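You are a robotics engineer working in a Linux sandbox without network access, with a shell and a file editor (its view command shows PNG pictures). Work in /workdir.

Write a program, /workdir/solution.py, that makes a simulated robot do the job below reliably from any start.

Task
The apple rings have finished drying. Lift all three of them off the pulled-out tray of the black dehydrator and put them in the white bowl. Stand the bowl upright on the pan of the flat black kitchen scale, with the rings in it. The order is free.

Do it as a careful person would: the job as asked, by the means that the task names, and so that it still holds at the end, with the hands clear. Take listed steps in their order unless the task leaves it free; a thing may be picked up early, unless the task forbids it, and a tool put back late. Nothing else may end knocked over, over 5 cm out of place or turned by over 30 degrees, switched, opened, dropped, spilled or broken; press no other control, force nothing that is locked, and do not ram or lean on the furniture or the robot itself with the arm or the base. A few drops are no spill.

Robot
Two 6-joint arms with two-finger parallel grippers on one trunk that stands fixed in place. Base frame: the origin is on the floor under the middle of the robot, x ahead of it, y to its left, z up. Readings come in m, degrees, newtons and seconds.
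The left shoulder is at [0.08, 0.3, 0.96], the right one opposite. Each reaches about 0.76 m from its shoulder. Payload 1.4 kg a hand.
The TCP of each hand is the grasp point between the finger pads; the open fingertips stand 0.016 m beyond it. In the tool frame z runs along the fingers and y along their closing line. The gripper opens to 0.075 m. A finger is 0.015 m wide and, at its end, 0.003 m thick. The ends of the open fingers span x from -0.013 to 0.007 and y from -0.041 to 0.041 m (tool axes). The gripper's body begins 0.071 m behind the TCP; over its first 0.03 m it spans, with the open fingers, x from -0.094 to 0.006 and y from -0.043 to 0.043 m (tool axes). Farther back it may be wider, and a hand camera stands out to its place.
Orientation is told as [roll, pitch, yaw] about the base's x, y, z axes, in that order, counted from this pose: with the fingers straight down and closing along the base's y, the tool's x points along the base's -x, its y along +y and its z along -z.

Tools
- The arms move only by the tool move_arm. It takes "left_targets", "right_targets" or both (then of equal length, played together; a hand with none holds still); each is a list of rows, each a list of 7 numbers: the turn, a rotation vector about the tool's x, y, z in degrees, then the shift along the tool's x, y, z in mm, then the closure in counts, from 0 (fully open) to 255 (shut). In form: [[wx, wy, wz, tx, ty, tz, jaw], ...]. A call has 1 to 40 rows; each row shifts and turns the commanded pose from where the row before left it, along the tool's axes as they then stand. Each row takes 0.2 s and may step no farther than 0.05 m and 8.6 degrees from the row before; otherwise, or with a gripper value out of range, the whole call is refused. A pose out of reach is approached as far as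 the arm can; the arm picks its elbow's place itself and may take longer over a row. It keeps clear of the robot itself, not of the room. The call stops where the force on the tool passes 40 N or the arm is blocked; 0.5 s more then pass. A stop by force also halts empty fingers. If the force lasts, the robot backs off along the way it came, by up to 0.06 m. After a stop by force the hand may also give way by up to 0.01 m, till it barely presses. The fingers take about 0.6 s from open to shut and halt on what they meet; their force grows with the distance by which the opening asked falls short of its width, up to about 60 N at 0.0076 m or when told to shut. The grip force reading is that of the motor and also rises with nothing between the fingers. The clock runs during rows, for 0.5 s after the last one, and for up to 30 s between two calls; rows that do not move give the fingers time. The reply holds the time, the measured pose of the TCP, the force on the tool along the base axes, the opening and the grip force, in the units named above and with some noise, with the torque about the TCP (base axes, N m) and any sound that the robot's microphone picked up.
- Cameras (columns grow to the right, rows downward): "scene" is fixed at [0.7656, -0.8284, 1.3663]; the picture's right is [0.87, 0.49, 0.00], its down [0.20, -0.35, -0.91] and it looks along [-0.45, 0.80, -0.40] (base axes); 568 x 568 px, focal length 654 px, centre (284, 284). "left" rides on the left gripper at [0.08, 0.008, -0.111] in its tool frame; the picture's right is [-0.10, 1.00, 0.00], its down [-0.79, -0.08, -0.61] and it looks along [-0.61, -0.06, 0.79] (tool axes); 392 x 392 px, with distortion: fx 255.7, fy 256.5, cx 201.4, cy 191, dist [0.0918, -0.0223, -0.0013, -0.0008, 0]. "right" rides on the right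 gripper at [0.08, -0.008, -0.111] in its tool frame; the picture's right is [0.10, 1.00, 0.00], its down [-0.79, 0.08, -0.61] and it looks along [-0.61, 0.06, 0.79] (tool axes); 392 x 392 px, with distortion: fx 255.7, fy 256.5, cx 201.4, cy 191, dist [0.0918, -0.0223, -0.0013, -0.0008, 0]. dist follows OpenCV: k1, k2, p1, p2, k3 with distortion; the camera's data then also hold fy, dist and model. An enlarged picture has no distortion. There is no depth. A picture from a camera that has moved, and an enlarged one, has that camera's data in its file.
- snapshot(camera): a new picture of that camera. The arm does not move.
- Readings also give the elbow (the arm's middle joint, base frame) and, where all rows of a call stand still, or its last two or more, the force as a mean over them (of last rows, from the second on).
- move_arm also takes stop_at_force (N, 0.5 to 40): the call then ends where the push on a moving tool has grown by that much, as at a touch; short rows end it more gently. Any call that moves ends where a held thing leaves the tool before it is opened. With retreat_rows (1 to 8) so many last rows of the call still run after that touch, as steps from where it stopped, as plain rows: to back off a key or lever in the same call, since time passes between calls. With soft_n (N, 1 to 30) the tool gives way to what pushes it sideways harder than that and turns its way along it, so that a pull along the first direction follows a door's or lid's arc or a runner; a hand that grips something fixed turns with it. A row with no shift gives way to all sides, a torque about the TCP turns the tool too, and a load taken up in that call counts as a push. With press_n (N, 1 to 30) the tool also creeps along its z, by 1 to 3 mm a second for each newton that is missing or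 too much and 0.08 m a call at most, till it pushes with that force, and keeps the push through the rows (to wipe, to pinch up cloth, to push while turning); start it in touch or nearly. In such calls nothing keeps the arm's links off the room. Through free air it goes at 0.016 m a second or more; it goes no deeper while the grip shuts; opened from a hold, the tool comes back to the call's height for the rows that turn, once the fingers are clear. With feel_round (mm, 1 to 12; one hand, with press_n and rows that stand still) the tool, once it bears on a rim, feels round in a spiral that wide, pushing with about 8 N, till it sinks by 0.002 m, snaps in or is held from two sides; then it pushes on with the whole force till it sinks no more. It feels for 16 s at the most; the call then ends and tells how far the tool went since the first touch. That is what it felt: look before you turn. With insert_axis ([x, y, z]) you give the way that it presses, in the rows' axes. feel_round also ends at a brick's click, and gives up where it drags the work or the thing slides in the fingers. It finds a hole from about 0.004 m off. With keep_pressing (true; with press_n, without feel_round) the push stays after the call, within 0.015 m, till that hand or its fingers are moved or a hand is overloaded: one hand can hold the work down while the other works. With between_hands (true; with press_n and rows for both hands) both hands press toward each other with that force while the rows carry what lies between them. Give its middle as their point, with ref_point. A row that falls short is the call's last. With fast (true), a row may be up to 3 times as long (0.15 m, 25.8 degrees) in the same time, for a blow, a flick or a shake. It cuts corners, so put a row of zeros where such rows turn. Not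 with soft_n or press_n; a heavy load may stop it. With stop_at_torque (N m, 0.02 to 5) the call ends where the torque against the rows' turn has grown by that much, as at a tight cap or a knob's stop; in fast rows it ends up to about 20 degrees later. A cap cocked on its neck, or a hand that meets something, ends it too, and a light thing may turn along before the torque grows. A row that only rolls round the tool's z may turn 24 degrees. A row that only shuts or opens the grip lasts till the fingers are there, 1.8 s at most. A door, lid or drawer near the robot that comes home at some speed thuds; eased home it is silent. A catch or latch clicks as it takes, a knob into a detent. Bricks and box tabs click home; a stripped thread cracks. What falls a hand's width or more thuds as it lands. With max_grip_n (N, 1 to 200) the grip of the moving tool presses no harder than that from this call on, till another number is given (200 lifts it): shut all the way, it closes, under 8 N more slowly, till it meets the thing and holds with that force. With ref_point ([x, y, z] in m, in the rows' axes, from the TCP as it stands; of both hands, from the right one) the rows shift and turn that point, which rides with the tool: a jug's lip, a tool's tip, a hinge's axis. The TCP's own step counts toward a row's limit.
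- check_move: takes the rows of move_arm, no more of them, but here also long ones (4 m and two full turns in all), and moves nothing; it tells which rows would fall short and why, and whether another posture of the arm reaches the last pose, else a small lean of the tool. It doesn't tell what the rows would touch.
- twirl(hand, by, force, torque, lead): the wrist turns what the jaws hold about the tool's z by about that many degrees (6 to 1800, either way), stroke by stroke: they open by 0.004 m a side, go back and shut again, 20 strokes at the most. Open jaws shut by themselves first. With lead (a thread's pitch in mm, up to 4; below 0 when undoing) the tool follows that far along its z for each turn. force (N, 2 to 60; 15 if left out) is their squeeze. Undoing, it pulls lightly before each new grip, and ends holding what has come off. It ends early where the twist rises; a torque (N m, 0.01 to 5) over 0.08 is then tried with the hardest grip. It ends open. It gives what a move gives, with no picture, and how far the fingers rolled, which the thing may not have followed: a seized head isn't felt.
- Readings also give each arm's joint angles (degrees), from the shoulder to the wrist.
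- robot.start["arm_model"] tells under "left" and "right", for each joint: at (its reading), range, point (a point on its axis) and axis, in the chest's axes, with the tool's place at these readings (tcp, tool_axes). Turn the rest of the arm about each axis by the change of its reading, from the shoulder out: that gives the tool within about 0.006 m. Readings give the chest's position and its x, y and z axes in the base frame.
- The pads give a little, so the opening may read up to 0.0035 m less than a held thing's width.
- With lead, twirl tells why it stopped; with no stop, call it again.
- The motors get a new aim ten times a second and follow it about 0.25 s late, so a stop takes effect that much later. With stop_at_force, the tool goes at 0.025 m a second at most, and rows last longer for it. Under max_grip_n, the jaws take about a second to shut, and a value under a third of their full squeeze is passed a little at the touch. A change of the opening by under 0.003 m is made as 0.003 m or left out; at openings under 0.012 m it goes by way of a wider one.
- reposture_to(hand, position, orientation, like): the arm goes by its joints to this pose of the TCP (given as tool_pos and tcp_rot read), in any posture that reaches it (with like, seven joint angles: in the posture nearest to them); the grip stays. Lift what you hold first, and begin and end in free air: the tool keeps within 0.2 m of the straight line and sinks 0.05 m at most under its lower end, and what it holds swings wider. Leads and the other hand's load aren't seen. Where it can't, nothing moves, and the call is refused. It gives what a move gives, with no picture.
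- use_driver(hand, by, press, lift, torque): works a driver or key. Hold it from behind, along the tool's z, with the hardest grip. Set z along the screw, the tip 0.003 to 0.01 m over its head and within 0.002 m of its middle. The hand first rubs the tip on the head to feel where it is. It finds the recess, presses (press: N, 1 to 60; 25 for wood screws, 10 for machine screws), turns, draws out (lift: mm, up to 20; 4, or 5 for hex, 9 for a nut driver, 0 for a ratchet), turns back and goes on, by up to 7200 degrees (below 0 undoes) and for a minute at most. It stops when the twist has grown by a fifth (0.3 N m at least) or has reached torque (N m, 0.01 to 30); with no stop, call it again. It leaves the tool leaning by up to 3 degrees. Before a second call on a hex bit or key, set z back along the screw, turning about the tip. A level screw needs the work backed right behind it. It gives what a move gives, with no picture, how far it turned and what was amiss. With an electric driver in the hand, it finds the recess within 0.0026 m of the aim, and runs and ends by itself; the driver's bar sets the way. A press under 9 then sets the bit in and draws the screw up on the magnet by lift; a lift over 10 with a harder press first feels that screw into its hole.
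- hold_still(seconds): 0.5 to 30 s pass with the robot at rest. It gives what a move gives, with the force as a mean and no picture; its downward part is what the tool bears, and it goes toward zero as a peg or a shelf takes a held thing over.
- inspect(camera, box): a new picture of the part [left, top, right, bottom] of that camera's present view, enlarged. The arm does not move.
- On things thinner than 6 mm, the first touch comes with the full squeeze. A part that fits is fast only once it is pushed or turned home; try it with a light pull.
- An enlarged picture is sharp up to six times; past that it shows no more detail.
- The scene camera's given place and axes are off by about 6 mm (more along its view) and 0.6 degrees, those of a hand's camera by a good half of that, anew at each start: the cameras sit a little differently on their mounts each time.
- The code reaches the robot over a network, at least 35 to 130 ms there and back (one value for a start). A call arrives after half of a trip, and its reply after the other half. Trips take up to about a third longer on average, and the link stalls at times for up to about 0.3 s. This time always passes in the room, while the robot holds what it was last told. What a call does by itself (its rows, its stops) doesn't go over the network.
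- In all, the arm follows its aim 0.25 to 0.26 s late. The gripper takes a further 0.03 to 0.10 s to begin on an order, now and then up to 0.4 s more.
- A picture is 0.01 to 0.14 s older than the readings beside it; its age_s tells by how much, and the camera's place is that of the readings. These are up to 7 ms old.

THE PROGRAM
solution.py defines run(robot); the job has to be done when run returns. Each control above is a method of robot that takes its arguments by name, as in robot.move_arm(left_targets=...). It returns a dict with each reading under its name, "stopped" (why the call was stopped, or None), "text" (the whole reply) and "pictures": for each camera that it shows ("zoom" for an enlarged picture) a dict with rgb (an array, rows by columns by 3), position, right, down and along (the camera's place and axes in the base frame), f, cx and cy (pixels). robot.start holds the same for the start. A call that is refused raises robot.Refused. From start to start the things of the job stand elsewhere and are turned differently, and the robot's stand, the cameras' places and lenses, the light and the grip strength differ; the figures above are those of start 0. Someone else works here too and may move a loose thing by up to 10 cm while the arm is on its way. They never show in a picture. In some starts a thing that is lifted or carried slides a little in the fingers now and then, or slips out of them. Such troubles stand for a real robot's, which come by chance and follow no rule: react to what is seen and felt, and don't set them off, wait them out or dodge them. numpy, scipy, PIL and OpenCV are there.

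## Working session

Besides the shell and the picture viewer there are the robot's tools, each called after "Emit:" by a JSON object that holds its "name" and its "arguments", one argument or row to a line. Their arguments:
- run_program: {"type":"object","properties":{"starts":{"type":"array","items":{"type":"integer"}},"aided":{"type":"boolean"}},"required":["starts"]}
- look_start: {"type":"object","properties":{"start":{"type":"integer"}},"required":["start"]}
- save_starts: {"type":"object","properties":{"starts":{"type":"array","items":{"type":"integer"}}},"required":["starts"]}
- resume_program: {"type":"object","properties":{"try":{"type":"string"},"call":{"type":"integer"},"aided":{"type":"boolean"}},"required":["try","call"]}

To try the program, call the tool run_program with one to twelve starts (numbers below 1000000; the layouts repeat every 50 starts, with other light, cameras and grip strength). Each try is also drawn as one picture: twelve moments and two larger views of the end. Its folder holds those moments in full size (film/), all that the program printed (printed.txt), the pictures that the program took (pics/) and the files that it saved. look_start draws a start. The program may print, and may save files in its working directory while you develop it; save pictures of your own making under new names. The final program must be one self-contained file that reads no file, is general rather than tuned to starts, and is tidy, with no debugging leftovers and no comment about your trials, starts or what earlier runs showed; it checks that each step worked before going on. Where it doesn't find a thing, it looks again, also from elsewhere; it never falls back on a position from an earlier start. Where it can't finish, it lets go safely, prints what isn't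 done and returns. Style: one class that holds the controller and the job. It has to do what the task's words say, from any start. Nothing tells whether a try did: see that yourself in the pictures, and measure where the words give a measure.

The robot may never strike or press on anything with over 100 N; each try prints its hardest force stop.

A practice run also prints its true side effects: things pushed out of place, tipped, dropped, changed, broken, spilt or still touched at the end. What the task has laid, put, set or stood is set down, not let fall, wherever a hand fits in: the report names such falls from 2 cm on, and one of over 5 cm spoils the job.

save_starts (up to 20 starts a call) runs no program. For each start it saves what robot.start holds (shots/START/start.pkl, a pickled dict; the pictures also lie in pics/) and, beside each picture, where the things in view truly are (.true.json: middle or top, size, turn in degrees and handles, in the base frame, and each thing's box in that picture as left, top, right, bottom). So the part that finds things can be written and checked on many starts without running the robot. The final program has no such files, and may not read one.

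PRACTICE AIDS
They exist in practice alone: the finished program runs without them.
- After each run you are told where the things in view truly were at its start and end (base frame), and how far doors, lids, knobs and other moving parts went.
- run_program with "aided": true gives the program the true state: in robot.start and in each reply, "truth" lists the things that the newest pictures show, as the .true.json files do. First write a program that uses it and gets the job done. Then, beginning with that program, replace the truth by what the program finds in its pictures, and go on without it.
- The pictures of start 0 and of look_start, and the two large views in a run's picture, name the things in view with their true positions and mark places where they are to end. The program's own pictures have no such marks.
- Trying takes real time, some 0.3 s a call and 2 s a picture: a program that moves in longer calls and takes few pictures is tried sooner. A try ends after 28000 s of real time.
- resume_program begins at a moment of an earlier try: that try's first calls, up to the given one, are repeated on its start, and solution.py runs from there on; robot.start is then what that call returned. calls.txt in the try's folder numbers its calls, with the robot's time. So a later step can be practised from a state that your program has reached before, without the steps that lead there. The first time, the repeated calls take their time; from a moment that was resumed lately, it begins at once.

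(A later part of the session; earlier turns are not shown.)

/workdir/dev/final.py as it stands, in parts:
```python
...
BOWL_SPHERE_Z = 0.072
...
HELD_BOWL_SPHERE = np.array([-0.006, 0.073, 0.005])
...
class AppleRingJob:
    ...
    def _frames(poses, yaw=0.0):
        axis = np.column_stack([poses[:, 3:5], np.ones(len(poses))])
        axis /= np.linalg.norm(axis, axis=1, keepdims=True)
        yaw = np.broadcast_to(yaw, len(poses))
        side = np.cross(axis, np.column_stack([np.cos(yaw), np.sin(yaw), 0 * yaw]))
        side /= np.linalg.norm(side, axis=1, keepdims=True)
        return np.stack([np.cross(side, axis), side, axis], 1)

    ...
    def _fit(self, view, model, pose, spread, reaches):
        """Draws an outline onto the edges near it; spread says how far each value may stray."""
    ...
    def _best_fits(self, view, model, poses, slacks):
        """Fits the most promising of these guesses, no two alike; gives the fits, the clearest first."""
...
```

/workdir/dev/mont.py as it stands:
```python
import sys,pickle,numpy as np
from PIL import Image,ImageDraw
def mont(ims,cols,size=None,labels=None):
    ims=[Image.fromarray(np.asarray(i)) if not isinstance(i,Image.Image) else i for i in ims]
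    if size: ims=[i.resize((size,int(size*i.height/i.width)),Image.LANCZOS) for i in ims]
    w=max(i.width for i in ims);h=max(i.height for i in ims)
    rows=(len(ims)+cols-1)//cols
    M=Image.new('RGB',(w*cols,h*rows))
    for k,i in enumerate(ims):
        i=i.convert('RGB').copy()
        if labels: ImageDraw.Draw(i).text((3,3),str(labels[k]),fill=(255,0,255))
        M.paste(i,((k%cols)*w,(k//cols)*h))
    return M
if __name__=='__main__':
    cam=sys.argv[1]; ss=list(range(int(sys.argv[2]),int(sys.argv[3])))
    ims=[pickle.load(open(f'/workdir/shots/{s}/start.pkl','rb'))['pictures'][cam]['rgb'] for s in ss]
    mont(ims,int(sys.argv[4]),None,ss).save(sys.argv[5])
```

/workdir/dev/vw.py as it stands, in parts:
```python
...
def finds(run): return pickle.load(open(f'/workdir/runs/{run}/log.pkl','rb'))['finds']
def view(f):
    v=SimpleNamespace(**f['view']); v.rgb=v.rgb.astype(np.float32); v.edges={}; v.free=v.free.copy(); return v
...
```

Emit:
{"name": "run_program", "arguments": {
  "starts": [308,309,310,311,312,313,314,315,316,317,318,319],
  "aided": true
}}

```text
start 308: the program ran to its end; ended at 182 s after 120 calls; force stops 0; side effects: none; picture: runs/034_start308/film.png
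truly, at the start (base frame, m): apple ring middle [0.49, 0.145, 0.931], turned -90.0 degrees; apple ring middle [0.49, 0.25, 0.931], turned -90.0 degrees; apple ring middle [0.475, 0.06, 0.931], turned -90.0 degrees; used dish middle [0.43, -0.152, 0.944], turned 177.0 degrees; kitchen scale pan top [0.498, -0.33, 0.928], turned -90.0 degrees; kitchen scale tare button middle [0.394, -0.385, 0.929], slid to -0.0 (shut 0.0, open 0.002); kitchen scale middle [0.48, -0.33, 0.919], turned -90.0 degrees; bottom drying tray middle [0.607, 0.15, 0.931], turned -180.0 degrees; top left unit drawer middle [0.558, 0.38, 0.781], slid to 0.0 (shut 0.0, open 0.475); cutting board middle [0.63, 0.525, 0.917], turned -87.0 degrees; dehydrator door middle [0.647, 0.15, 1.243], turned to 192.0 degrees (shut 0.0, open 192.0)
truly, at the end (base frame, m): apple ring middle [0.509, -0.34, 0.951], turned -158.0 degrees; used dish middle [0.508, -0.328, 0.962], turned 148.0 degrees; kitchen scale tare button middle [0.394, -0.385, 0.929], slid to -0.0 (shut 0.0, open 0.002); kitchen scale middle [0.48, -0.33, 0.919], turned -90.0 degrees; bottom drying tray middle [0.607, 0.15, 0.931], turned -180.0 degrees; dehydrator door middle [0.647, 0.15, 1.243], turned to 192.0 degrees (shut 0.0, open 192.0); cutting board middle [0.63, 0.525, 0.917], turned -87.0 degrees
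truly, parts that move: kitchen scale tare button slides from 0 (shut) to 2 (open) mm: -0 at the start, -0 to -0 on the way, -0 at the end; top left unit drawer slides from 0 (shut) to 475 (open) mm: 0 at the start, 0 to 0 on the way, 0 at the end; dehydrator door turns from 0 (shut) to 192 (open) degrees: 192 at the start, 192 to 192 on the way, 192 at the end; left middle cupboard door turns from 0 (shut) to 108 (open) degrees: 0 at the start, 0 to 0 on the way, 0 at the end; second left unit drawer slides from 0 (shut) to 475 (open) mm: -0 at the start, -0 to -0 on the way, -0 at the end
calls 120 pics 38 t 178.0 cal [True, True]

start 309: the program ran to its end; ended at 234 s after 160 calls; force stops 0; side effects: none; picture: runs/034_start309/film.png
truly, at the start (base frame, m): apple ring middle [0.59, 0.195, 0.931], turned -90.0 degrees; apple ring middle [0.59, 0.3, 0.931], turned -90.0 degrees; apple ring middle [0.575, 0.11, 0.931], turned -90.0 degrees; used dish middle [0.552, -0.1, 0.944], turned -175.0 degrees; kitchen scale middle [0.58, -0.28, 0.919], turned -90.0 degrees; top left unit drawer middle [0.658, 0.43, 0.781], slid to 0.0 (shut 0.0, open 0.475); bottom drying tray middle [0.707, 0.2, 0.931], turned -180.0 degrees; right middle cupboard door middle [0.459, -0.495, 0.511], turned to 0.0 degrees (shut 0.0, open 108.0)
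truly, at the end (base frame, m): apple ring middle [0.606, -0.288, 0.945], turned -140.0 degrees; used dish top [0.605, -0.283, 0.936], turned 156.0 degrees; apple ring middle [0.606, -0.295, 0.951], turned -138.0 degrees; apple ring middle [0.606, -0.284, 0.939], turned -135.0 degrees; used dish middle [0.605, -0.283, 0.962], turned 156.0 degrees; kitchen scale pan top [0.598, -0.28, 0.928], turned -90.0 degrees; kitchen scale tare button middle [0.494, -0.335, 0.929], slid to -0.0 (shut 0.0, open 0.002); kitchen scale middle [0.58, -0.28, 0.919], turned -90.0 degrees; bottom drying tray middle [0.707, 0.2, 0.931], turned -180.0 degrees
truly, parts that move: top left unit drawer slides from 0 (shut) to 475 (open) mm: 0 at the start, 0 to 0 on the way, 0 at the end; right middle cupboard door turns from 0 (shut) to 108 (open) degrees: 0 at the start, 0 to 0 on the way, 0 at the end; dehydrator door turns from 0 (shut) to 192 (open) degrees: 192 at the start, 192 to 192 on the way, 192 at the end; kitchen scale tare button slides from 0 (shut) to 2 (open) mm: -0 at the start, -0 to -0 on the way, -0 at the end; left middle cupboard door turns from 0 (shut) to 108 (open) degrees: 0 at the start, 0 to 0 on the way, 0 at the end; second left unit drawer slides from 0 (shut) to 475 (open) mm: -0 at the start, -0 to -0 on the way, -0 at the end
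calls 160 pics 47 t 230.8 cal [True, True]

start 310: the program ran to its end; ended at 500 s after 285 calls; force stops 0; side effects: none; picture: runs/034_start310/film.png
truly, at the start (base frame, m): apple ring middle [0.59, 0.145, 0.931], turned -90.0 degrees; apple ring middle [0.59, 0.25, 0.931], turned -90.0 degrees; apple ring middle [0.575, 0.06, 0.931], turned -90.0 degrees; used dish middle [0.545, -0.141, 0.944], turned -88.0 degrees; kitchen scale pan top [0.598, -0.33, 0.928], turned -90.0 degrees; kitchen scale tare button middle [0.494, -0.385, 0.929], slid to -0.0 (shut 0.0, open 0.002); kitchen scale middle [0.58, -0.33, 0.919], turned -90.0 degrees; top left unit drawer middle [0.658, 0.38, 0.781], slid to 0.0 (shut 0.0, open 0.475); bottom drying tray middle [0.707, 0.15, 0.931], turned -180.0 degrees; second left unit drawer middle [0.658, 0.38, 0.637], slid to -0.0 (shut 0.0, open 0.475)
truly, at the end (base frame, m): apple ring middle [0.607, -0.339, 0.951], turned -141.0 degrees; used dish middle [0.605, -0.326, 0.962], turned -113.0 degrees; kitchen scale tare button middle [0.494, -0.385, 0.929], slid to -0.0 (shut 0.0, open 0.002); kitchen scale middle [0.58, -0.33, 0.919], turned -90.0 degrees
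truly, parts that move: kitchen scale tare button slides from 0 (shut) to 2 (open) mm: -0 at the start, -0 to -0 on the way, -0 at the end; top left unit drawer slides from 0 (shut) to 475 (open) mm: 0 at the start, 0 to 0 on the way, 0 at the end; second left unit drawer slides from 0 (shut) to 475 (open) mm: -0 at the start, -0 to -0 on the way, -0 at the end; dehydrator door turns from 0 (shut) to 192 (open) degrees: 192 at the start, 192 to 192 on the way, 192 at the end; left middle cupboard door turns from 0 (shut) to 108 (open) degrees: 0 at the start, 0 to 0 on the way, 0 at the end
Trying again, as the left hand cannot reach into the bowl.
Trying again, as the left arm stopped: stopped in row 8 (left hand): the held thing left the tool; the commanded pose is now the measured one.
Trying again, as the left arm stopped: stopped in row 7 (left hand): the held thing left the tool; the commanded pose is now the measured one.
Not sure: no ring lies about, but only 2 were seen to go into the bowl.
calls 285 pics 93 t 499.7 cal [True, True]

start 311: the program ran to its end; ended at 233 s after 165 calls; force stops 0; side effects: none; picture: runs/034_start311/film.png
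truly, at the start (base frame, m): apple ring middle [0.49, 0.145, 0.931], turned -90.0 degrees; apple ring middle [0.49, 0.25, 0.931], turned -90.0 degrees; apple ring middle [0.475, 0.06, 0.931], turned -90.0 degrees; used dish middle [0.504, -0.153, 0.944], turned -2.0 degrees; kitchen scale tare button middle [0.394, -0.385, 0.929], slid to -0.0 (shut 0.0, open 0.002); kitchen scale middle [0.48, -0.33, 0.919], turned -90.0 degrees; bottom drying tray middle [0.607, 0.15, 0.931], turned -180.0 degrees; top left unit drawer middle [0.558, 0.38, 0.781], slid to 0.0 (shut 0.0, open 0.475); cutting board middle [0.63, 0.525, 0.917], turned -87.0 degrees; dehydrator door middle [0.647, 0.15, 1.243], turned to 192.0 degrees (shut 0.0, open 192.0)
truly, at the end (base frame, m): apple ring middle [0.506, -0.34, 0.945], turned -158.0 degrees; apple ring middle [0.506, -0.345, 0.951], turned -159.0 degrees; apple ring middle [0.506, -0.336, 0.939], turned -152.0 degrees; used dish middle [0.505, -0.335, 0.962], turned -33.0 degrees; kitchen scale tare button middle [0.394, -0.385, 0.929], slid to -0.0 (shut 0.0, open 0.002); kitchen scale middle [0.48, -0.33, 0.919], turned -90.0 degrees; bottom drying tray middle [0.607, 0.15, 0.931], turned -180.0 degrees; dehydrator door middle [0.647, 0.15, 1.243], turned to 192.0 degrees (shut 0.0, open 192.0)
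truly, parts that move: kitchen scale tare button slides from 0 (shut) to 2 (open) mm: -0 at the start, -0 to -0 on the way, -0 at the end; top left unit drawer slides from 0 (shut) to 475 (open) mm: 0 at the start, 0 to 0 on the way, 0 at the end; dehydrator door turns from 0 (shut) to 192 (open) degrees: 192 at the start, 192 to 192 on the way, 192 at the end; left middle cupboard door turns from 0 (shut) to 108 (open) degrees: 0 at the start, 0 to 0 on the way, 0 at the end; second left unit drawer slides from 0 (shut) to 475 (open) mm: -0 at the start, -0 to -0 on the way, -0 at the end
calls 165 pics 51 t 230.3 cal [True, True]

start 312: the program ran to its end; ended at 244 s after 195 calls; force stops 0; side effects: none; picture: runs/034_start312/film.png
truly, at the start (base frame, m): apple ring middle [0.54, 0.145, 0.931], turned -90.0 degrees; used dish top [0.487, -0.151, 0.918], turned -3.0 degrees; apple ring middle [0.54, 0.25, 0.931], turned -90.0 degrees; apple ring middle [0.525, 0.06, 0.931], turned -90.0 degrees; used dish middle [0.487, -0.151, 0.944], turned -3.0 degrees; kitchen scale pan top [0.548, -0.33, 0.928], turned -90.0 degrees; kitchen scale tare button middle [0.444, -0.385, 0.929], slid to -0.0 (shut 0.0, open 0.002); kitchen scale middle [0.53, -0.33, 0.919], turned -90.0 degrees; top left unit drawer middle [0.608, 0.38, 0.781], slid to 0.0 (shut 0.0, open 0.475); bottom drying tray middle [0.657, 0.15, 0.931], turned -180.0 degrees; second left unit drawer middle [0.608, 0.38, 0.637], slid to -0.0 (shut 0.0, open 0.475); cutting board middle [0.68, 0.525, 0.917], turned -87.0 degrees; left middle cupboard door middle [0.409, -0.095, 0.511], turned to 0.0 degrees (shut 0.0, open 108.0)
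truly, at the end (base frame, m): apple ring middle [0.564, -0.33, 0.951], turned -147.0 degrees; apple ring middle [0.565, -0.33, 0.945], turned -147.0 degrees; used dish middle [0.559, -0.328, 0.962], turned -35.0 degrees; kitchen scale tare button middle [0.444, -0.385, 0.929], slid to -0.0 (shut 0.0, open 0.002); kitchen scale middle [0.53, -0.33, 0.919], turned -90.0 degrees; bottom drying tray middle [0.657, 0.15, 0.931], turned -180.0 degrees; top left unit drawer middle [0.608, 0.38, 0.781], slid to 0.0 (shut 0.0, open 0.475)
truly, parts that move: kitchen scale tare button slides from 0 (shut) to 2 (open) mm: -0 at the start, -0 to -0 on the way, -0 at the end; top left unit drawer slides from 0 (shut) to 475 (open) mm: 0 at the start, 0 to 0 on the way, 0 at the end; second left unit drawer slides from 0 (shut) to 475 (open) mm: -0 at the start, -0 to -0 on the way, -0 at the end; left middle cupboard door turns from 0 (shut) to 108 (open) degrees: 0 at the start, 0 to 0 on the way, 0 at the end; dehydrator door turns from 0 (shut) to 192 (open) degrees: 192 at the start, 192 to 192 on the way, 192 at the end
Trying again, as the left arm stopped: stopped in row 3 (left hand): the held thing left the tool; the commanded pose is now the measured one.
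calls 195 pics 57 t 241.6 cal [True, True]

start 313: the program ran to its end; ended at 338 s after 252 calls; force stops 0; side effects: none; picture: runs/034_start313/film.png
truly, at the start (base frame, m): apple ring middle [0.59, 0.245, 0.931], turned -90.0 degrees; apple ring middle [0.59, 0.35, 0.931], turned -90.0 degrees; apple ring middle [0.575, 0.16, 0.931], turned -90.0 degrees; used dish middle [0.62, -0.038, 0.944], turned -177.0 degrees; kitchen scale pan top [0.598, -0.23, 0.928], turned -90.0 degrees; kitchen scale tare button middle [0.494, -0.285, 0.929], slid to -0.0 (shut 0.0, open 0.002); kitchen scale middle [0.58, -0.23, 0.919], turned -90.0 degrees; bottom drying tray middle [0.707, 0.25, 0.931], turned -180.0 degrees; top left unit drawer middle [0.658, 0.48, 0.781], slid to 0.0 (shut 0.0, open 0.475); right middle cupboard door middle [0.459, -0.445, 0.511], turned to 0.0 degrees (shut 0.0, open 108.0)
truly, at the end (base frame, m): apple ring middle [0.612, -0.231, 0.951], turned -139.0 degrees; used dish middle [0.607, -0.23, 0.962], turned 156.0 degrees; kitchen scale tare button middle [0.494, -0.285, 0.929], slid to -0.0 (shut 0.0, open 0.002); kitchen scale middle [0.58, -0.23, 0.919], turned -90.0 degrees; bottom drying tray middle [0.708, 0.25, 0.931], turned 180.0 degrees
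truly, parts that move: kitchen scale tare button slides from 0 (shut) to 2 (open) mm: -0 at the start, -0 to -0 on the way, -0 at the end; top left unit drawer slides from 0 (shut) to 475 (open) mm: 0 at the start, 0 to 0 on the way, 0 at the end; right middle cupboard door turns from 0 (shut) to 108 (open) degrees: 0 at the start, 0 to 0 on the way, 0 at the end; dehydrator door turns from 0 (shut) to 192 (open) degrees: 192 at the start, 192 to 192 on the way, 192 at the end; left middle cupboard door turns from 0 (shut) to 108 (open) degrees: 0 at the start, 0 to 0 on the way, 0 at the end; second left unit drawer slides from 0 (shut) to 475 (open) mm: -0 at the start, -0 to -0 on the way, -0 at the end
Trying again, as the left arm stopped: stopped in row 3 (left hand): the held thing left the tool; the commanded pose is now the measured one.
Trying again, as the left arm stopped: stopped in row 1 (left hand): the held thing left the tool; the commanded pose is now the measured one.
Trying again, as the left arm stopped: stopped in row 7 (left hand): the held thing left the tool; the commanded pose is now the measured one.
calls 252 pics 67 t 337.8 cal [True, True]

start 314: the program ran to its end; ended at 222 s after 162 calls; force stops 0; side effects: none; picture: runs/034_start314/film.png
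truly, at the start (base frame, m): apple ring middle [0.54, 0.145, 0.931], turned -90.0 degrees; apple ring middle [0.54, 0.25, 0.931], turned -90.0 degrees; apple ring middle [0.525, 0.06, 0.931], turned -90.0 degrees; used dish middle [0.52, -0.153, 0.944], turned -88.0 degrees; kitchen scale pan top [0.548, -0.33, 0.928], turned -90.0 degrees; kitchen scale tare button middle [0.444, -0.385, 0.929], slid to -0.0 (shut 0.0, open 0.002); kitchen scale middle [0.53, -0.33, 0.919], turned -90.0 degrees; top left unit drawer middle [0.608, 0.38, 0.781], slid to 0.0 (shut 0.0, open 0.475); bottom drying tray middle [0.657, 0.15, 0.931], turned -180.0 degrees; second left unit drawer middle [0.608, 0.38, 0.637], slid to -0.0 (shut 0.0, open 0.475); cutting board middle [0.68, 0.525, 0.917], turned -87.0 degrees; left middle cupboard door middle [0.409, -0.095, 0.511], turned to 0.0 degrees (shut 0.0, open 108.0)
truly, at the end (base frame, m): apple ring middle [0.568, -0.337, 0.951], turned -155.0 degrees; used dish middle [0.564, -0.328, 0.962], turned -119.0 degrees; kitchen scale pan top [0.548, -0.33, 0.928], turned -90.0 degrees; kitchen scale tare button middle [0.444, -0.385, 0.929], slid to -0.0 (shut 0.0, open 0.002); kitchen scale middle [0.53, -0.33, 0.919], turned -90.0 degrees; bottom drying tray middle [0.657, 0.15, 0.931], turned -180.0 degrees
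truly, parts that move: kitchen scale tare button slides from 0 (shut) to 2 (open) mm: -0 at the start, -0 to -0 on the way, -0 at the end; top left unit drawer slides from 0 (shut) to 475 (open) mm: 0 at the start, 0 to 0 on the way, 0 at the end; second left unit drawer slides from 0 (shut) to 475 (open) mm: -0 at the start, -0 to -0 on the way, -0 at the end; left middle cupboard door turns from 0 (shut) to 108 (open) degrees: 0 at the start, 0 to 0 on the way, 0 at the end; dehydrator door turns from 0 (shut) to 192 (open) degrees: 192 at the start, 192 to 192 on the way, 192 at the end
calls 162 pics 47 t 218.5 cal [True, True]

start 315: the program ran to its end; ended at 178 s after 129 calls; force stops 0; side effects: none; picture: runs/034_start315/film.png
truly, at the start (base frame, m): apple ring middle [0.49, 0.245, 0.931], turned -90.0 degrees; apple ring middle [0.49, 0.35, 0.931], turned -90.0 degrees; apple ring middle [0.475, 0.16, 0.931], turned -90.0 degrees; used dish middle [0.521, -0.047, 0.944], turned 89.0 degrees; kitchen scale pan top [0.498, -0.23, 0.928], turned -90.0 degrees; kitchen scale tare button middle [0.394, -0.285, 0.929], slid to -0.0 (shut 0.0, open 0.002); bottom drying tray middle [0.607, 0.25, 0.931], turned -180.0 degrees; kitchen scale middle [0.48, -0.23, 0.919], turned -90.0 degrees; top left unit drawer middle [0.558, 0.48, 0.781], slid to 0.0 (shut 0.0, open 0.475); dehydrator door middle [0.647, 0.25, 1.243], turned to 192.0 degrees (shut 0.0, open 192.0)
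truly, at the end (base frame, m): apple ring middle [0.5, -0.239, 0.951], turned -135.0 degrees; used dish middle [0.499, -0.231, 0.962], turned 61.0 degrees; kitchen scale tare button middle [0.394, -0.285, 0.929], slid to -0.0 (shut 0.0, open 0.002); kitchen scale middle [0.48, -0.23, 0.919], turned -90.0 degrees; bottom drying tray middle [0.607, 0.25, 0.931], turned -180.0 degrees; dehydrator door middle [0.647, 0.25, 1.243], turned to 192.0 degrees (shut 0.0, open 192.0)
truly, parts that move: kitchen scale tare button slides from 0 (shut) to 2 (open) mm: -0 at the start, -0 to -0 on the way, -0 at the end; top left unit drawer slides from 0 (shut) to 475 (open) mm: 0 at the start, 0 to 0 on the way, 0 at the end; dehydrator door turns from 0 (shut) to 192 (open) degrees: 192 at the start, 192 to 192 on the way, 192 at the end
calls 129 pics 38 t 174.8 cal [True, True]

start 316: the program ran to its end; ended at 166 s after 125 calls; force stops 0; side effects: none; picture: runs/034_start316/film.png
truly, at the start (base frame, m): apple ring middle [0.54, 0.245, 0.931], turned -90.0 degrees; apple ring middle [0.54, 0.35, 0.931], turned -90.0 degrees; apple ring middle [0.525, 0.16, 0.931], turned -90.0 degrees; used dish middle [0.452, -0.04, 0.944], turned -175.0 degrees; kitchen scale pan top [0.548, -0.23, 0.928], turned -90.0 degrees; kitchen scale tare button middle [0.444, -0.285, 0.929], slid to -0.0 (shut 0.0, open 0.002); kitchen scale middle [0.53, -0.23, 0.919], turned -90.0 degrees; bottom drying tray middle [0.657, 0.25, 0.931], turned -180.0 degrees; top left unit drawer middle [0.608, 0.48, 0.781], slid to 0.0 (shut 0.0, open 0.475); right middle cupboard door middle [0.409, -0.445, 0.511], turned to 0.0 degrees (shut 0.0, open 108.0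); second left unit drawer middle [0.608, 0.48, 0.637], slid to -0.0 (shut 0.0, open 0.475)
truly, at the end (base frame, m): used dish top [0.553, -0.241, 0.936], turned 158.0 degrees; apple ring middle [0.557, -0.253, 0.951], turned -146.0 degrees; apple ring middle [0.557, -0.245, 0.945], turned -140.0 degrees; used dish middle [0.553, -0.241, 0.962], turned 158.0 degrees; kitchen scale pan top [0.548, -0.23, 0.928], turned -90.0 degrees; kitchen scale tare button middle [0.444, -0.285, 0.929], slid to -0.0 (shut 0.0, open 0.002); kitchen scale middle [0.53, -0.23, 0.919], turned -90.0 degrees; bottom drying tray middle [0.657, 0.25, 0.931], turned -180.0 degrees; dehydrator door middle [0.697, 0.25, 1.243], turned to 192.0 degrees (shut 0.0, open 192.0)
truly, parts that move: kitchen scale tare button slides from 0 (shut) to 2 (open) mm: -0 at the start, -0 to -0 on the way, -0 at the end; top left unit drawer slides from 0 (shut) to 475 (open) mm: 0 at the start, 0 to 0 on the way, 0 at the end; right middle cupboard door turns from 0 (shut) to 108 (open) degrees: 0 at the start, 0 to 0 on the way, 0 at the end; second left unit drawer slides from 0 (shut) to 475 (open) mm: -0 at the start, -0 to -0 on the way, -0 at the end; dehydrator door turns from 0 (shut) to 192 (open) degrees: 192 at the start, 192 to 192 on the way, 192 at the end; left middle cupboard door turns from 0 (shut) to 108 (open) degrees: 0 at the start, 0 to 0 on the way, 0 at the end
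calls 125 pics 38 t 163.3 cal [True, True]

start 317: the program ran to its end; ended at 260 s after 180 calls; force stops 0; side effects: none; picture: runs/034_start317/film.png
truly, at the start (base frame, m): apple ring middle [0.59, 0.245, 0.931], turned -90.0 degrees; apple ring middle [0.59, 0.35, 0.931], turned -90.0 degrees; apple ring middle [0.575, 0.16, 0.931], turned -90.0 degrees; used dish middle [0.487, -0.039, 0.944], turned 94.0 degrees; kitchen scale pan top [0.598, -0.23, 0.928], turned -90.0 degrees; kitchen scale tare button middle [0.494, -0.285, 0.929], slid to -0.0 (shut 0.0, open 0.002); kitchen scale middle [0.58, -0.23, 0.919], turned -90.0 degrees; bottom drying tray middle [0.707, 0.25, 0.931], turned -180.0 degrees; top left unit drawer middle [0.658, 0.48, 0.781], slid to 0.0 (shut 0.0, open 0.475); right middle cupboard door middle [0.459, -0.445, 0.511], turned to 0.0 degrees (shut 0.0, open 108.0)
truly, at the end (base frame, m): apple ring middle [0.57, -0.228, 0.945], turned -129.0 degrees; apple ring middle [0.567, -0.234, 0.951], turned -135.0 degrees; used dish middle [0.574, -0.224, 0.962], turned 77.0 degrees; kitchen scale tare button middle [0.494, -0.285, 0.929], slid to -0.0 (shut 0.0, open 0.002); kitchen scale middle [0.58, -0.23, 0.919], turned -90.0 degrees; bottom drying tray middle [0.707, 0.25, 0.931], turned -180.0 degrees
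truly, parts that move: kitchen scale tare button slides from 0 (shut) to 2 (open) mm: -0 at the start, -0 to -0 on the way, -0 at the end; top left unit drawer slides from 0 (shut) to 475 (open) mm: 0 at the start, 0 to 0 on the way, 0 at the end; right middle cupboard door turns from 0 (shut) to 108 (open) degrees: 0 at the start, 0 to 0 on the way, 0 at the end; dehydrator door turns from 0 (shut) to 192 (open) degrees: 192 at the start, 192 to 192 on the way, 192 at the end; left middle cupboard door turns from 0 (shut) to 108 (open) degrees: 0 at the start, 0 to 0 on the way, 0 at the end; second left unit drawer slides from 0 (shut) to 475 (open) mm: -0 at the start, -0 to -0 on the way, -0 at the end
calls 180 pics 51 t 259.8 cal [True, True]

start 318: the program ran to its end; ended at 187 s after 132 calls; force stops 0; side effects: none; picture: runs/034_start318/film.png
truly, at the start (base frame, m): apple ring middle [0.59, 0.245, 0.931], turned -90.0 degrees; apple ring middle [0.59, 0.35, 0.931], turned -90.0 degrees; apple ring middle [0.575, 0.16, 0.931], turned -90.0 degrees; used dish middle [0.525, -0.05, 0.944], turned -95.0 degrees; kitchen scale pan top [0.598, -0.23, 0.928], turned -90.0 degrees; kitchen scale tare button middle [0.494, -0.285, 0.929], slid to -0.0 (shut 0.0, open 0.002); kitchen scale middle [0.58, -0.23, 0.919], turned -90.0 degrees; bottom drying tray middle [0.707, 0.25, 0.931], turned -180.0 degrees; top left unit drawer middle [0.658, 0.48, 0.781], slid to 0.0 (shut 0.0, open 0.475); right middle cupboard door middle [0.459, -0.445, 0.511], turned to 0.0 degrees (shut 0.0, open 108.0)
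truly, at the end (base frame, m): apple ring middle [0.612, -0.231, 0.945], turned -132.0 degrees; used dish top [0.608, -0.227, 0.936], turned -121.0 degrees; apple ring middle [0.611, -0.233, 0.951], turned -134.0 degrees; apple ring middle [0.609, -0.228, 0.939], turned -136.0 degrees; used dish middle [0.608, -0.227, 0.962], turned -121.0 degrees; kitchen scale tare button middle [0.494, -0.285, 0.929], slid to -0.0 (shut 0.0, open 0.002); kitchen scale middle [0.58, -0.23, 0.919], turned -90.0 degrees; bottom drying tray middle [0.707, 0.25, 0.931], turned -180.0 degrees
truly, parts that move: kitchen scale tare button slides from 0 (shut) to 2 (open) mm: -0 at the start, -0 to -0 on the way, -0 at the end; top left unit drawer slides from 0 (shut) to 475 (open) mm: 0 at the start, 0 to 0 on the way, 0 at the end; right middle cupboard door turns from 0 (shut) to 108 (open) degrees: 0 at the start, 0 to 0 on the way, 0 at the end; dehydrator door turns from 0 (shut) to 192 (open) degrees: 192 at the start, 192 to 192 on the way, 192 at the end; left middle cupboard door turns from 0 (shut) to 108 (open) degrees: 0 at the start, 0 to 0 on the way, 0 at the end; second left unit drawer slides from 0 (shut) to 475 (open) mm: -0 at the start, -0 to -0 on the way, -0 at the end
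calls 132 pics 38 t 183.5 cal [True, True]

start 319: the program ran to its end; ended at 269 s after 180 calls; force stops 0; side effects: none; picture: runs/034_start319/film.png
truly, at the start (base frame, m): apple ring middle [0.59, 0.145, 0.931], turned -90.0 degrees; apple ring middle [0.59, 0.25, 0.931], turned -90.0 degrees; apple ring middle [0.575, 0.06, 0.931], turned -90.0 degrees; used dish middle [0.591, -0.143, 0.944], turned -95.0 degrees; kitchen scale pan top [0.598, -0.33, 0.928], turned -90.0 degrees; kitchen scale tare button middle [0.494, -0.385, 0.929], slid to -0.0 (shut 0.0, open 0.002); kitchen scale middle [0.58, -0.33, 0.919], turned -90.0 degrees; top left unit drawer middle [0.658, 0.38, 0.781], slid to 0.0 (shut 0.0, open 0.475); bottom drying tray middle [0.707, 0.15, 0.931], turned -180.0 degrees; second left unit drawer middle [0.658, 0.38, 0.637], slid to -0.0 (shut 0.0, open 0.475)
truly, at the end (base frame, m): apple ring middle [0.606, -0.338, 0.945], turned -138.0 degrees; apple ring middle [0.607, -0.345, 0.951], turned -143.0 degrees; apple ring middle [0.607, -0.334, 0.939], turned -141.0 degrees; used dish middle [0.605, -0.333, 0.962], turned -130.0 degrees; kitchen scale tare button middle [0.494, -0.385, 0.929], slid to -0.0 (shut 0.0, open 0.002); kitchen scale middle [0.58, -0.33, 0.919], turned -90.0 degrees
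truly, parts that move: kitchen scale tare button slides from 0 (shut) to 2 (open) mm: -0 at the start, -0 to -0 on the way, -0 at the end; top left unit drawer slides from 0 (shut) to 475 (open) mm: 0 at the start, 0 to 0 on the way, 0 at the end; second left unit drawer slides from 0 (shut) to 475 (open) mm: -0 at the start, -0 to -0 on the way, -0 at the end; dehydrator door turns from 0 (shut) to 192 (open) degrees: 192 at the start, 192 to 192 on the way, 192 at the end; left middle cupboard door turns from 0 (shut) to 108 (open) degrees: 0 at the start, 0 to 0 on the way, 0 at the end
Trying again, as the bowl does not sit well in the fingers.
calls 180 pics 51 t 265.0 cal [True, True]
```

```bash
cd /workdir/dev; grep -n -B4 -A14 '!! the left arm stopped' ../runs/034_start310/trace.txt | cut -c1-165 | head -50; echo ------; sed -n '/_WEIGH_BOWL/,$p' ../runs/034_start317/trace.txt | cut -c1-165 | head -50
```

```text
100-101 t145  FIND s bowl [501.  -95.3 914.1] s0.68 tilt[ 0.1 -1.1] e[-10.    8.7   4.1];
101-101 t145  SHIFT 0.1 at [ 77.9 177.6  49.7] [[0.511, -0.104, 0.944]]
102-102 t147  go l [ 584.2   75.8 1019.9] tilt40 n1 err [ 0.7 -0.3 -0.2] 0.1deg trail [ 1.5 -0.6 -2.2] w57.4
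103-      TEXT time: 150.4 | left_tool_pos: [0.5117, -0.0753, 1.015] | left_tcp_rot: [-0.1, -42.9, -41.1] | left_wrist_force: [7.0, -5.7, 3.9] | left_wrist_torque: [
104:103 t150  !! the left arm stopped: stopped in row 8 (left hand): the held thing left the tool; the commanded pose is now the measured one
105-103 t150 _CLEAR_HANDS
106-104 t153  grip l 54 -> w54.2 F0.0
107-106 t155  go l [ 511.   -75.6 1035. ] tilt40 n2 err [-7.2  5.6  7.1] 1.0deg trail [0.3 1.8 2.2] w54.2
108-107 t157  grip l 75 -> w75.1 F0.1
109-108 t160  go l [ 299.9  299.8 1055. ] tilt15 n1 err [ 2.6 -0.3  5.6] 0.8deg trail [-2.7  2.2 -0.7] w75.1
110-108 t160  grip r 75 -> w74.9 F0.0
111-108 t160 _PICK_RING left
112-108 t160  grip l 75 -> w75.1 F0.0
113-109 t162  go l [ 504.4   83.9 1045. ] tilt35 n1 err [-6.   2.8 -0.9] 0.7deg trail [ 3.4 -0.7  0.2] w75.1
114-110 t162  FIND l ring [573.5  57.5 930. ] s0.95 tilt[-1.1 -0.1] e[-1.5 -2.5 -4. ];
115-111 t164  go l [ 565.3   60.3 1035. ] tilt38 n1 err [ 0.8 -3.2  3.5] 0.9deg trail [ 2.6  2.5 -3.3] w75.1
116-113 t166  go l [565.3  60.3 989.6] tilt38 n2 err [ 1.4 -0.4  0.2] 0.1deg trail [-0.8  2.6  9.1] w75.1
117-114 t166  FIND l ring [575.8  61.1 934.9] s0.96 tilt[ 0.4 -0.3] e[0.8 1.1 0.9];
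118-115 t167  go l [570.1  63.7 967.8] tilt38 n1 err [-2.9  0.7  2.2] 0.3deg trail [2.1 1.9 6.9] w75.1
--
145-147 t206  go l [584.6 251.3 973.4] tilt38 n2 err [-1.1  0.4 -3.4] 0.6deg trail [3.1 0.9 5.8] w58.3
146-147 t206 _PUT_RING left
147-      TEXT time: 209.6 | left_tool_pos: [0.5854, 0.0788, 0.9889] | left_tcp_rot: [-0.4, -43.9, -22.9] | left_wrist_force: [-0.4, -0.4, 0.1] | left_wrist_torque: 
148-148 t210  go l [583.5  78.2 979.9] tilt40 n1 err [1.9 0.6 9. ] 1.1deg trail [0. 0. 0.] w28.6
149:148 t210  !! the left arm stopped: stopped in row 7 (left hand): the held thing left the tool; the commanded pose is now the measured one
150-148 t210 _CLEAR_HANDS
151-149 t211  grip l 54 -> w53.6 F0.0
152-150 t212  go l [ 586.1   78.6 1035. ] tilt41 n1 err [-1.3  0.2  5.3] 0.7deg trail [ 0.6  0.  -5.3] w53.6
153-151 t214  grip l 75 -> w74.5 F0.1
154-152 t217  go l [ 299.9  299.8 1055. ] tilt15 n1 err [ 3.7 -1.  -7. ] 0.5deg trail [-3.3  0.6  1.2] w74.5
155-152 t217  grip r 75 -> w74.9 F0.1
156-152 t217 _LOOK_FOR_RINGS
157-153 t217  FIND s ring [577.3 140.9 933.5] s0.94 tilt[ 0.1 -1.6] e[-12.7  20.9  -0.5];
158-154 t220  go l [ 517.3  151.5 1051.9] tilt30 n1 err [-4.3  2.6  4. ] 0.2deg trail [ 1.  -2.  -2.8] w74.5
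159-155 t220  FIND l ring [585.5 118.5 931.5] s0.95 tilt[0.2 0.6] e[-4.5 -1.5 -2.5];
160-155 t220 _PICK_RING left
161-155 t220  grip l 75 -> w74.5 F0.0
162-156 t222  go l [ 526.3  132.4 1053.3] tilt30 n1 err [0.9 0.7 0.3] 0.4deg trail [ 0.2 -2.8 -3. ] w74.5
163-157 t222  FIND l ring [587.2 120.2 931.9] s0.97 tilt[-0.2  0.2] e[-2.8  0.2 -2.1];
------
142 t188 _WEIGH_BOWL
143 t194  go r [ 459.6 -236.2 1074.2] tilt25 n1 err [-1.7 -2.2  2.5] 0.4deg trail [ 2.   3.1 -2. ] w74.5
144 t194  FIND r scale [ 583.4 -225.2  922.3] s0.83 tilt[1.2 0.2] e[ 3.4  4.8 -5.7];
145 t199  go r [ 448.1  -45.1 1067.1] tilt35 n1 err [-0.1  1.8 -1.9] 0.7deg trail [ 2.1  1.3 -0.2] w74.5
146 t199  FIND r bowl [513.3 -16.4 911.4] s0.94 tilt[-0.9 -0.4] e[5.3 1.6 1.4];
146 t199  _CARRY_BOWL
147 t202   grip r 45 -> w44.5 F0.1
148 t205   go r [ 440.7  -61.5 1035. ] tilt20 n1 err [ 4.9  1.8 -4.7] 0.5deg trail [-2.8 -1.5  2.9] w44.5
149 t206   go r [ 440.7  -61.5 1019.1] tilt20 n1 err [-1.5 -0.5 -0.3] 0.4deg trail [-1.4 -1.   3.2] w44.5
150 t206   FIND r bowl [505.9 -16.2 911. ] s0.94 tilt[ 0.5 -1. ] e[-2.1  1.8  1. ];
153 t210   go r [447.  -55.9 966.8] tilt20 n3 err [-1.   0.4 -2.5] 0.3deg trail [ 1.5  0.2 -0.8] w44.5
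154 t211   grip r 0 -> w10.5 F54.1
155 t211   HELD s0.56 foot [ 0.8 62.4 64. ] tilt [-9.1 -6.4] ([0.507, -0.021, 0.95], 11)
159 t216   go r [445.  -57.6 997.7] tilt11 n4 err [ 0.7 -0.6 -0.7] 0.4deg trail [ 6.9  9.1 23.8] w10.5
160 t216   HELD s0.58 foot [-0.2 62.  64.5] tilt [-3.7 -1.5] ([0.507, -0.021, 0.978], 4)
162 t221   go r [ 530.2 -234.6  996.2] tilt13 n2 err [-1.9  1.7 -0. ] 0.9deg trail [14.6  2.2 17.8] w10.5
163 t221   HELD s0.46 foot [-12.2  71.7  79.1] tilt [-12.7   4. ] ([0.6, -0.225, 0.98], 6)
163 t221   beneath [ 599.3 -229.5  933. ] s0.65
165 t224   go r [ 511.6 -236.4 1013.1] tilt15 n2 err [-0.7  0.5  0.3] 0.5deg trail [ 7.7  3.2 24.7] w10.5
168 t229   grip r 38 -> w38.5 F0.0
169 t231   go r [ 499.2 -242.8 1048. ] tilt13 n1 err [-9.9 -1.2 -3.6] 0.4deg trail [-1.8  0.5  7.7] w38.5
170 t233   grip r 75 -> w75.0 F0.1
171 t236   go r [ 526.1 -233.  1088.2] tilt35 n1 err [ 0.5 -2.7  3. ] 0.5deg trail [-2.2  2.5  4.4] w75.0
172 t236   FIND r bowl [ 577.5 -232.9  927.6] s0.94 tilt[-0.8  3.9] e[ 3.5 -8.9 -0.4];
173 t238  go r [ 454.7 -241.  1081.3] tilt25 n1 err [3.2 2.1 1.7] 0.9deg trail [-5.4  0.4  2.7] w75.0
174 t238  FIND r scale [ 578.  -228.4  932.4] s0.64 tilt[-0.5  2.6] e[-2.   1.6  4.4];
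174 t238  SHOWS True
174 t238  SHOWS True
174 t238 _LOOK_FOR_RINGS
175 t244  go r [ 300.1 -300.1 1055. ] tilt15 n1 err [-2.8  2.1  2.4] 0.4deg trail [-2.6 -1.7  0.3] w75.0
176 t244  FIND s ring ('true', [0.57, -0.228, 0.945], 0) ('true', [0.567, -0.234, 0.951], 0) ('true', [0.574, -0.226, 0.939], 0)
177 t244  FIND s ring [ 558.  -158.7  914. ] s0.72 tilt[-0.8 10. ] e[-16.   67.3 -28. ];
178 t253  go r [ 496.  -170.  1050.9] tilt30 n1 err [-5.8 -4.7  2.8] 0.6deg trail [ 3.2  3.  -2.4] w75.0
179 t253  FIND r ring [ 577.5 -225.   945.6] s0.76 tilt[9.5 0.3] e[3.5 1.  3.6];
179 t253  FIND r bowl [ 575.7 -215.2  923. ] s0.89 tilt[ 1.2 -2.6] e[ 1.7  8.8 -5. ];
179 t253 _CLEAR_HANDS
179 t253  grip l 75 -> w75.0 F0.0
179 t253  grip r 75 -> w75.0 F0.0
180 t260  go r [ 300.1 -300.1 1055. ] tilt15 n1 err [ 7.8  2.9 -3.7] 0.6deg trail [-4.6  0.1  1.3] w75.0
```

```bash
cd /workdir/dev; grep -n -B8 -A3 'not sit well' ../runs/034_start319/trace.txt | cut -c1-165 | head -16; grep -n -B6 'not sit well' ../runs/029_start303/trace.txt | cut -c1-165 | head -8; grep -h 'HELD' ../runs/0{24,25,26,27,28,29,34}*/trace.txt | awk '{print substr($4,2)}' | sort -n | awk '{a[NR]=$1} END{print NR, a[1],a[2],a[3],a[5],a[10],a[int(NR*.1)],a[int(NR/2)]}'; grep -c 'not sit well' ../runs/0{24,25,26,27,28,29,34}*/trace.txt | grep -v ':0'
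```

```text
24-17 t33  FIND r bowl [ 596.  -139.9  911. ] s0.84 tilt[-0.5 -1.7] e[5.  3.1 1. ];
25-17 t33  _CARRY_BOWL
26-18 t36   grip r 45 -> w45.1 F0.0
27-19 t39   go r [ 515.1 -167.6 1035. ] tilt20 n1 err [ 3.   0.4 -5.7] 1.1deg trail [-0.  -0.9  5.8] w45.1
28-20 t40   go r [ 515.1 -167.6 1018.8] tilt20 n1 err [ 0.9 -0.3  0. ] 0.3deg trail [-0.9 -0.6  5.7] w45.1
29-21 t40   FIND r bowl [ 591.  -144.3  907.4] s0.81 tilt[ 0.4 -1. ] e[ 0.  -1.3 -2.6];
30-23 t43   go r [ 523.8 -165.8  963.6] tilt20 n2 err [-0.3  0.5  1.8] 0.8deg trail [-0.  -1.1 -4.3] w45.1
31-24 t45   grip r 0 -> w10.1 F49.7
32:25 t45   !! the bowl does not sit well in the fingers
33:25 t45  !! the bowl does not sit well in the fingers
34-25 t45 _CLEAR_HANDS
35-25 t45  grip l 75 -> w75.0 F0.0
36-27 t51  grip r 35 -> w35.2 F0.3
127-122 t205   go r [ 416.1 -122.3  963.5] tilt20 n2 err [-0.2  0.7 -1.7] 0.3deg trail [-2.  -1.4 -4.9] w45.0
128-123 t207   grip r 0 -> w11.9 F50.6
129-124 t207   HELD s0.71 foot [-6.7 53.9 71.4] tilt [-3.2 -1.6] ([0.483, -0.104, 0.946], 4)
130-126 t211   go r [ 412.7 -116.4  999.8] tilt16 n2 err [ 0.3 -1.5 -1.2] 1.0deg trail [10.   8.6 13.8] w11.9
131-127 t211   HELD s0.71 foot [-6.4 54.6 71.8] tilt [0.4 0.2] ([0.481, -0.1, 0.979], 1)
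132-129 t215   go r [ 485.4 -268.5  999.8] tilt16 n2 err [-2.1  1.3 -1. ] 0.8deg trail [14.2 -0.5 16.4] w9.3
133:130 t215   !! the bowl does not sit well in the fingers
134:130 t215  !! the bowl does not sit well in the fingers
338 0.45 0.45 0.46 0.47 0.48 0.53 0.65
../runs/026_start269/trace.txt:2
../runs/026_start276/trace.txt:2
../runs/026_start278/trace.txt:2
../runs/027_start283/trace.txt:2
../runs/029_start303/trace.txt:2
../runs/034_start319/trace.txt:2
```

```bash
cd /workdir/dev; python3 vw.py 034_start317:155,160,163 034_start319:25 029_start303:127,130 026_start269:$(grep -m1 'not sit well' ../runs/026_start269/trace.txt | cut -d' ' -f1) 026_start276:$(grep -m1 'not sit well' ../runs/026_start276/trace.txt | cut -d' ' -f1) 026_start278:$(grep -m1 'not sit well' ../runs/026_start278/trace.txt | cut -d' ' -f1) 027_start283:$(grep -m1 'not sit well' ../runs/027_start283/trace.txt | cut -d' ' -f1); python3 - <<'E'
from vw import *
import re
for run in ('026_start269','026_start276','026_start278','027_start283','029_start303','034_start319'):
    n=int([l for l in open(f'/workdir/runs/{run}/trace.txt') if 'not sit well' in l][0].split()[0])
    for f in finds(run):
        if f['n']==n: print(run,n,f['view']['tcp']*1000,[(t['centre'],t.get('tilt')) for t in f['truth'] if t['name']=='used dish' and 'centre' in t])
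E
```

```text
026_start269 33 [ 513.7 -165.3  981.8] [([0.58, -0.145, 0.964], 6)]
026_start276 106 [ 406.2 -119.6 1001.6] [([0.462, -0.101, 0.954], 19)]
026_start278 62 [ 478.7 -173.9  992.8] [([0.545, -0.156, 0.961], 1)]
027_start283 194 [ 455.  -114.1  993. ] [([0.522, -0.088, 0.971], 9)]
029_start303 130 [ 484.7 -266.4  998.8] [([0.558, -0.271, 0.989], 11)]
034_start319 25 [ 515.4 -169.8  957.8] [([0.586, -0.15, 0.951], 13)]
```

View /workdir/dev/a.png

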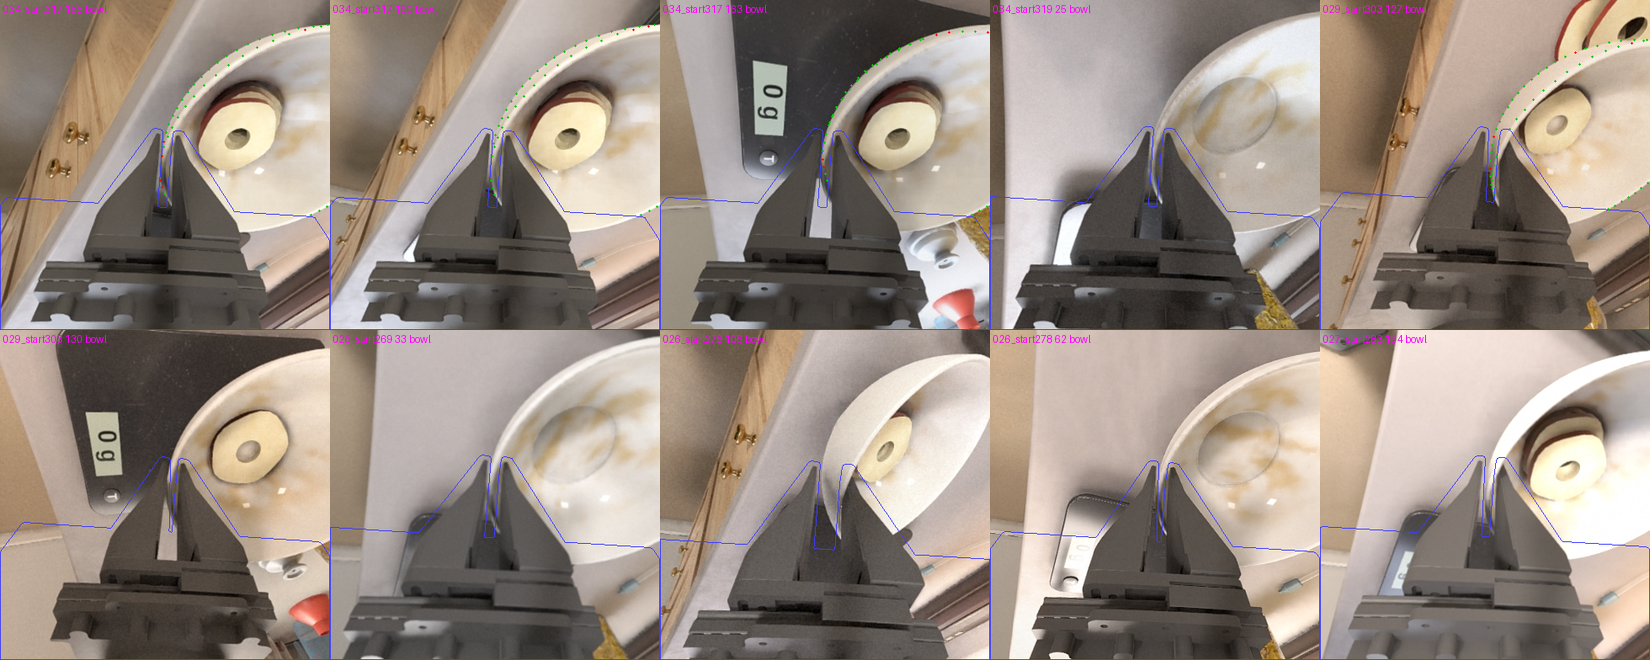

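```bash
cd /workdir/dev; cat > hb.py <<'E'
from vw import *
import glob
from final import *
from multiprocessing import Pool
M=J.models.bowl
def best(view):
    shifts, slopes = np.arange(-0.012, 0.013, 0.003), np.arange(-0.33, 0.34, 0.03)
    poses = np.stack(np.meshgrid(shifts, 0.0, shifts, slopes, slopes), -1).reshape(-1, 5)
    spheres = view.tcp + (HELD_BOWL_SPHERE + poses[:, :3]) @ view.tool.T
    poses[:, :3] = spheres - BOWL_SPHERE_Z * J._frames(poses)[:, 2]
    return J._best_fits(view, M, poses, np.full((len(poses), 1), 6.0))
def one(d):
    run=d.split('/')[-1]; out=[]
    try: fs=finds(run)
    except Exception: return out
    prev=None; ref=None
    for f in fs:
        if f['model']=='bowl' and f['near'] is None and f['within']==0.04:
            v=view(f); T=[t for t in f['truth'] if t['name']=='used dish' and 'centre' in t]
            if not T: continue
            c=(np.array(T[0]['centre'])-v.tcp)@v.tool
            fits=best(v)
            def rec(x):
                mid=(x.place+0.034*x.axis-v.tcp)@v.tool
                sph=(x.place+BOWL_SPHERE_Z*x.axis-v.tcp)@v.tool
                return dict(s=x.support,shown=x.shown.mean(),hit=x.hits.sum()/max(x.shown.sum(),1),mid=mid,sph=sph,foot=(x.place-v.tcp)@v.tool,ax=x.axis@v.tool,tilt=np.degrees(np.arccos(x.axis[2])))
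            r=dict(run=run,n=f['n'],c=c,tilt=T[0].get('tilt') or 0,fits=[rec(x) for x in fits],first=prev is None,again=None)
            if prev is not None:
                ax=v.tool@prev['ax']
                r['again']=rec(J._fit(v,M,np.r_[v.tcp+v.tool@prev['foot'],ax[:2]/ax[2]],[.002,.002,.002,.02,.02],(3,2,2)))
                r['prev']=prev; r['prevc']=ref
            if fits and (prev is None or fits[0].support>prev['s']): prev=r['fits'][0]; ref=c
            out.append(r)
        elif f['model']=='bowl' and f['view']['camera']=='right': prev=None
    return out
if __name__=='__main__':
    ds=[d for d in sorted(glob.glob('/workdir/runs/0*')) if int(d.split('/')[-1][:3]) in (22,23,24,25,26,27,28,29,34)]
    with Pool(4) as p: R=sum(p.map(one,ds),[])
    pickle.dump(R,open('hb.pkl','wb')); print(len(R))
E
nproc; OMP_NUM_THREADS=1 timeout 570 python3 hb.py
```

```text
2
463
```

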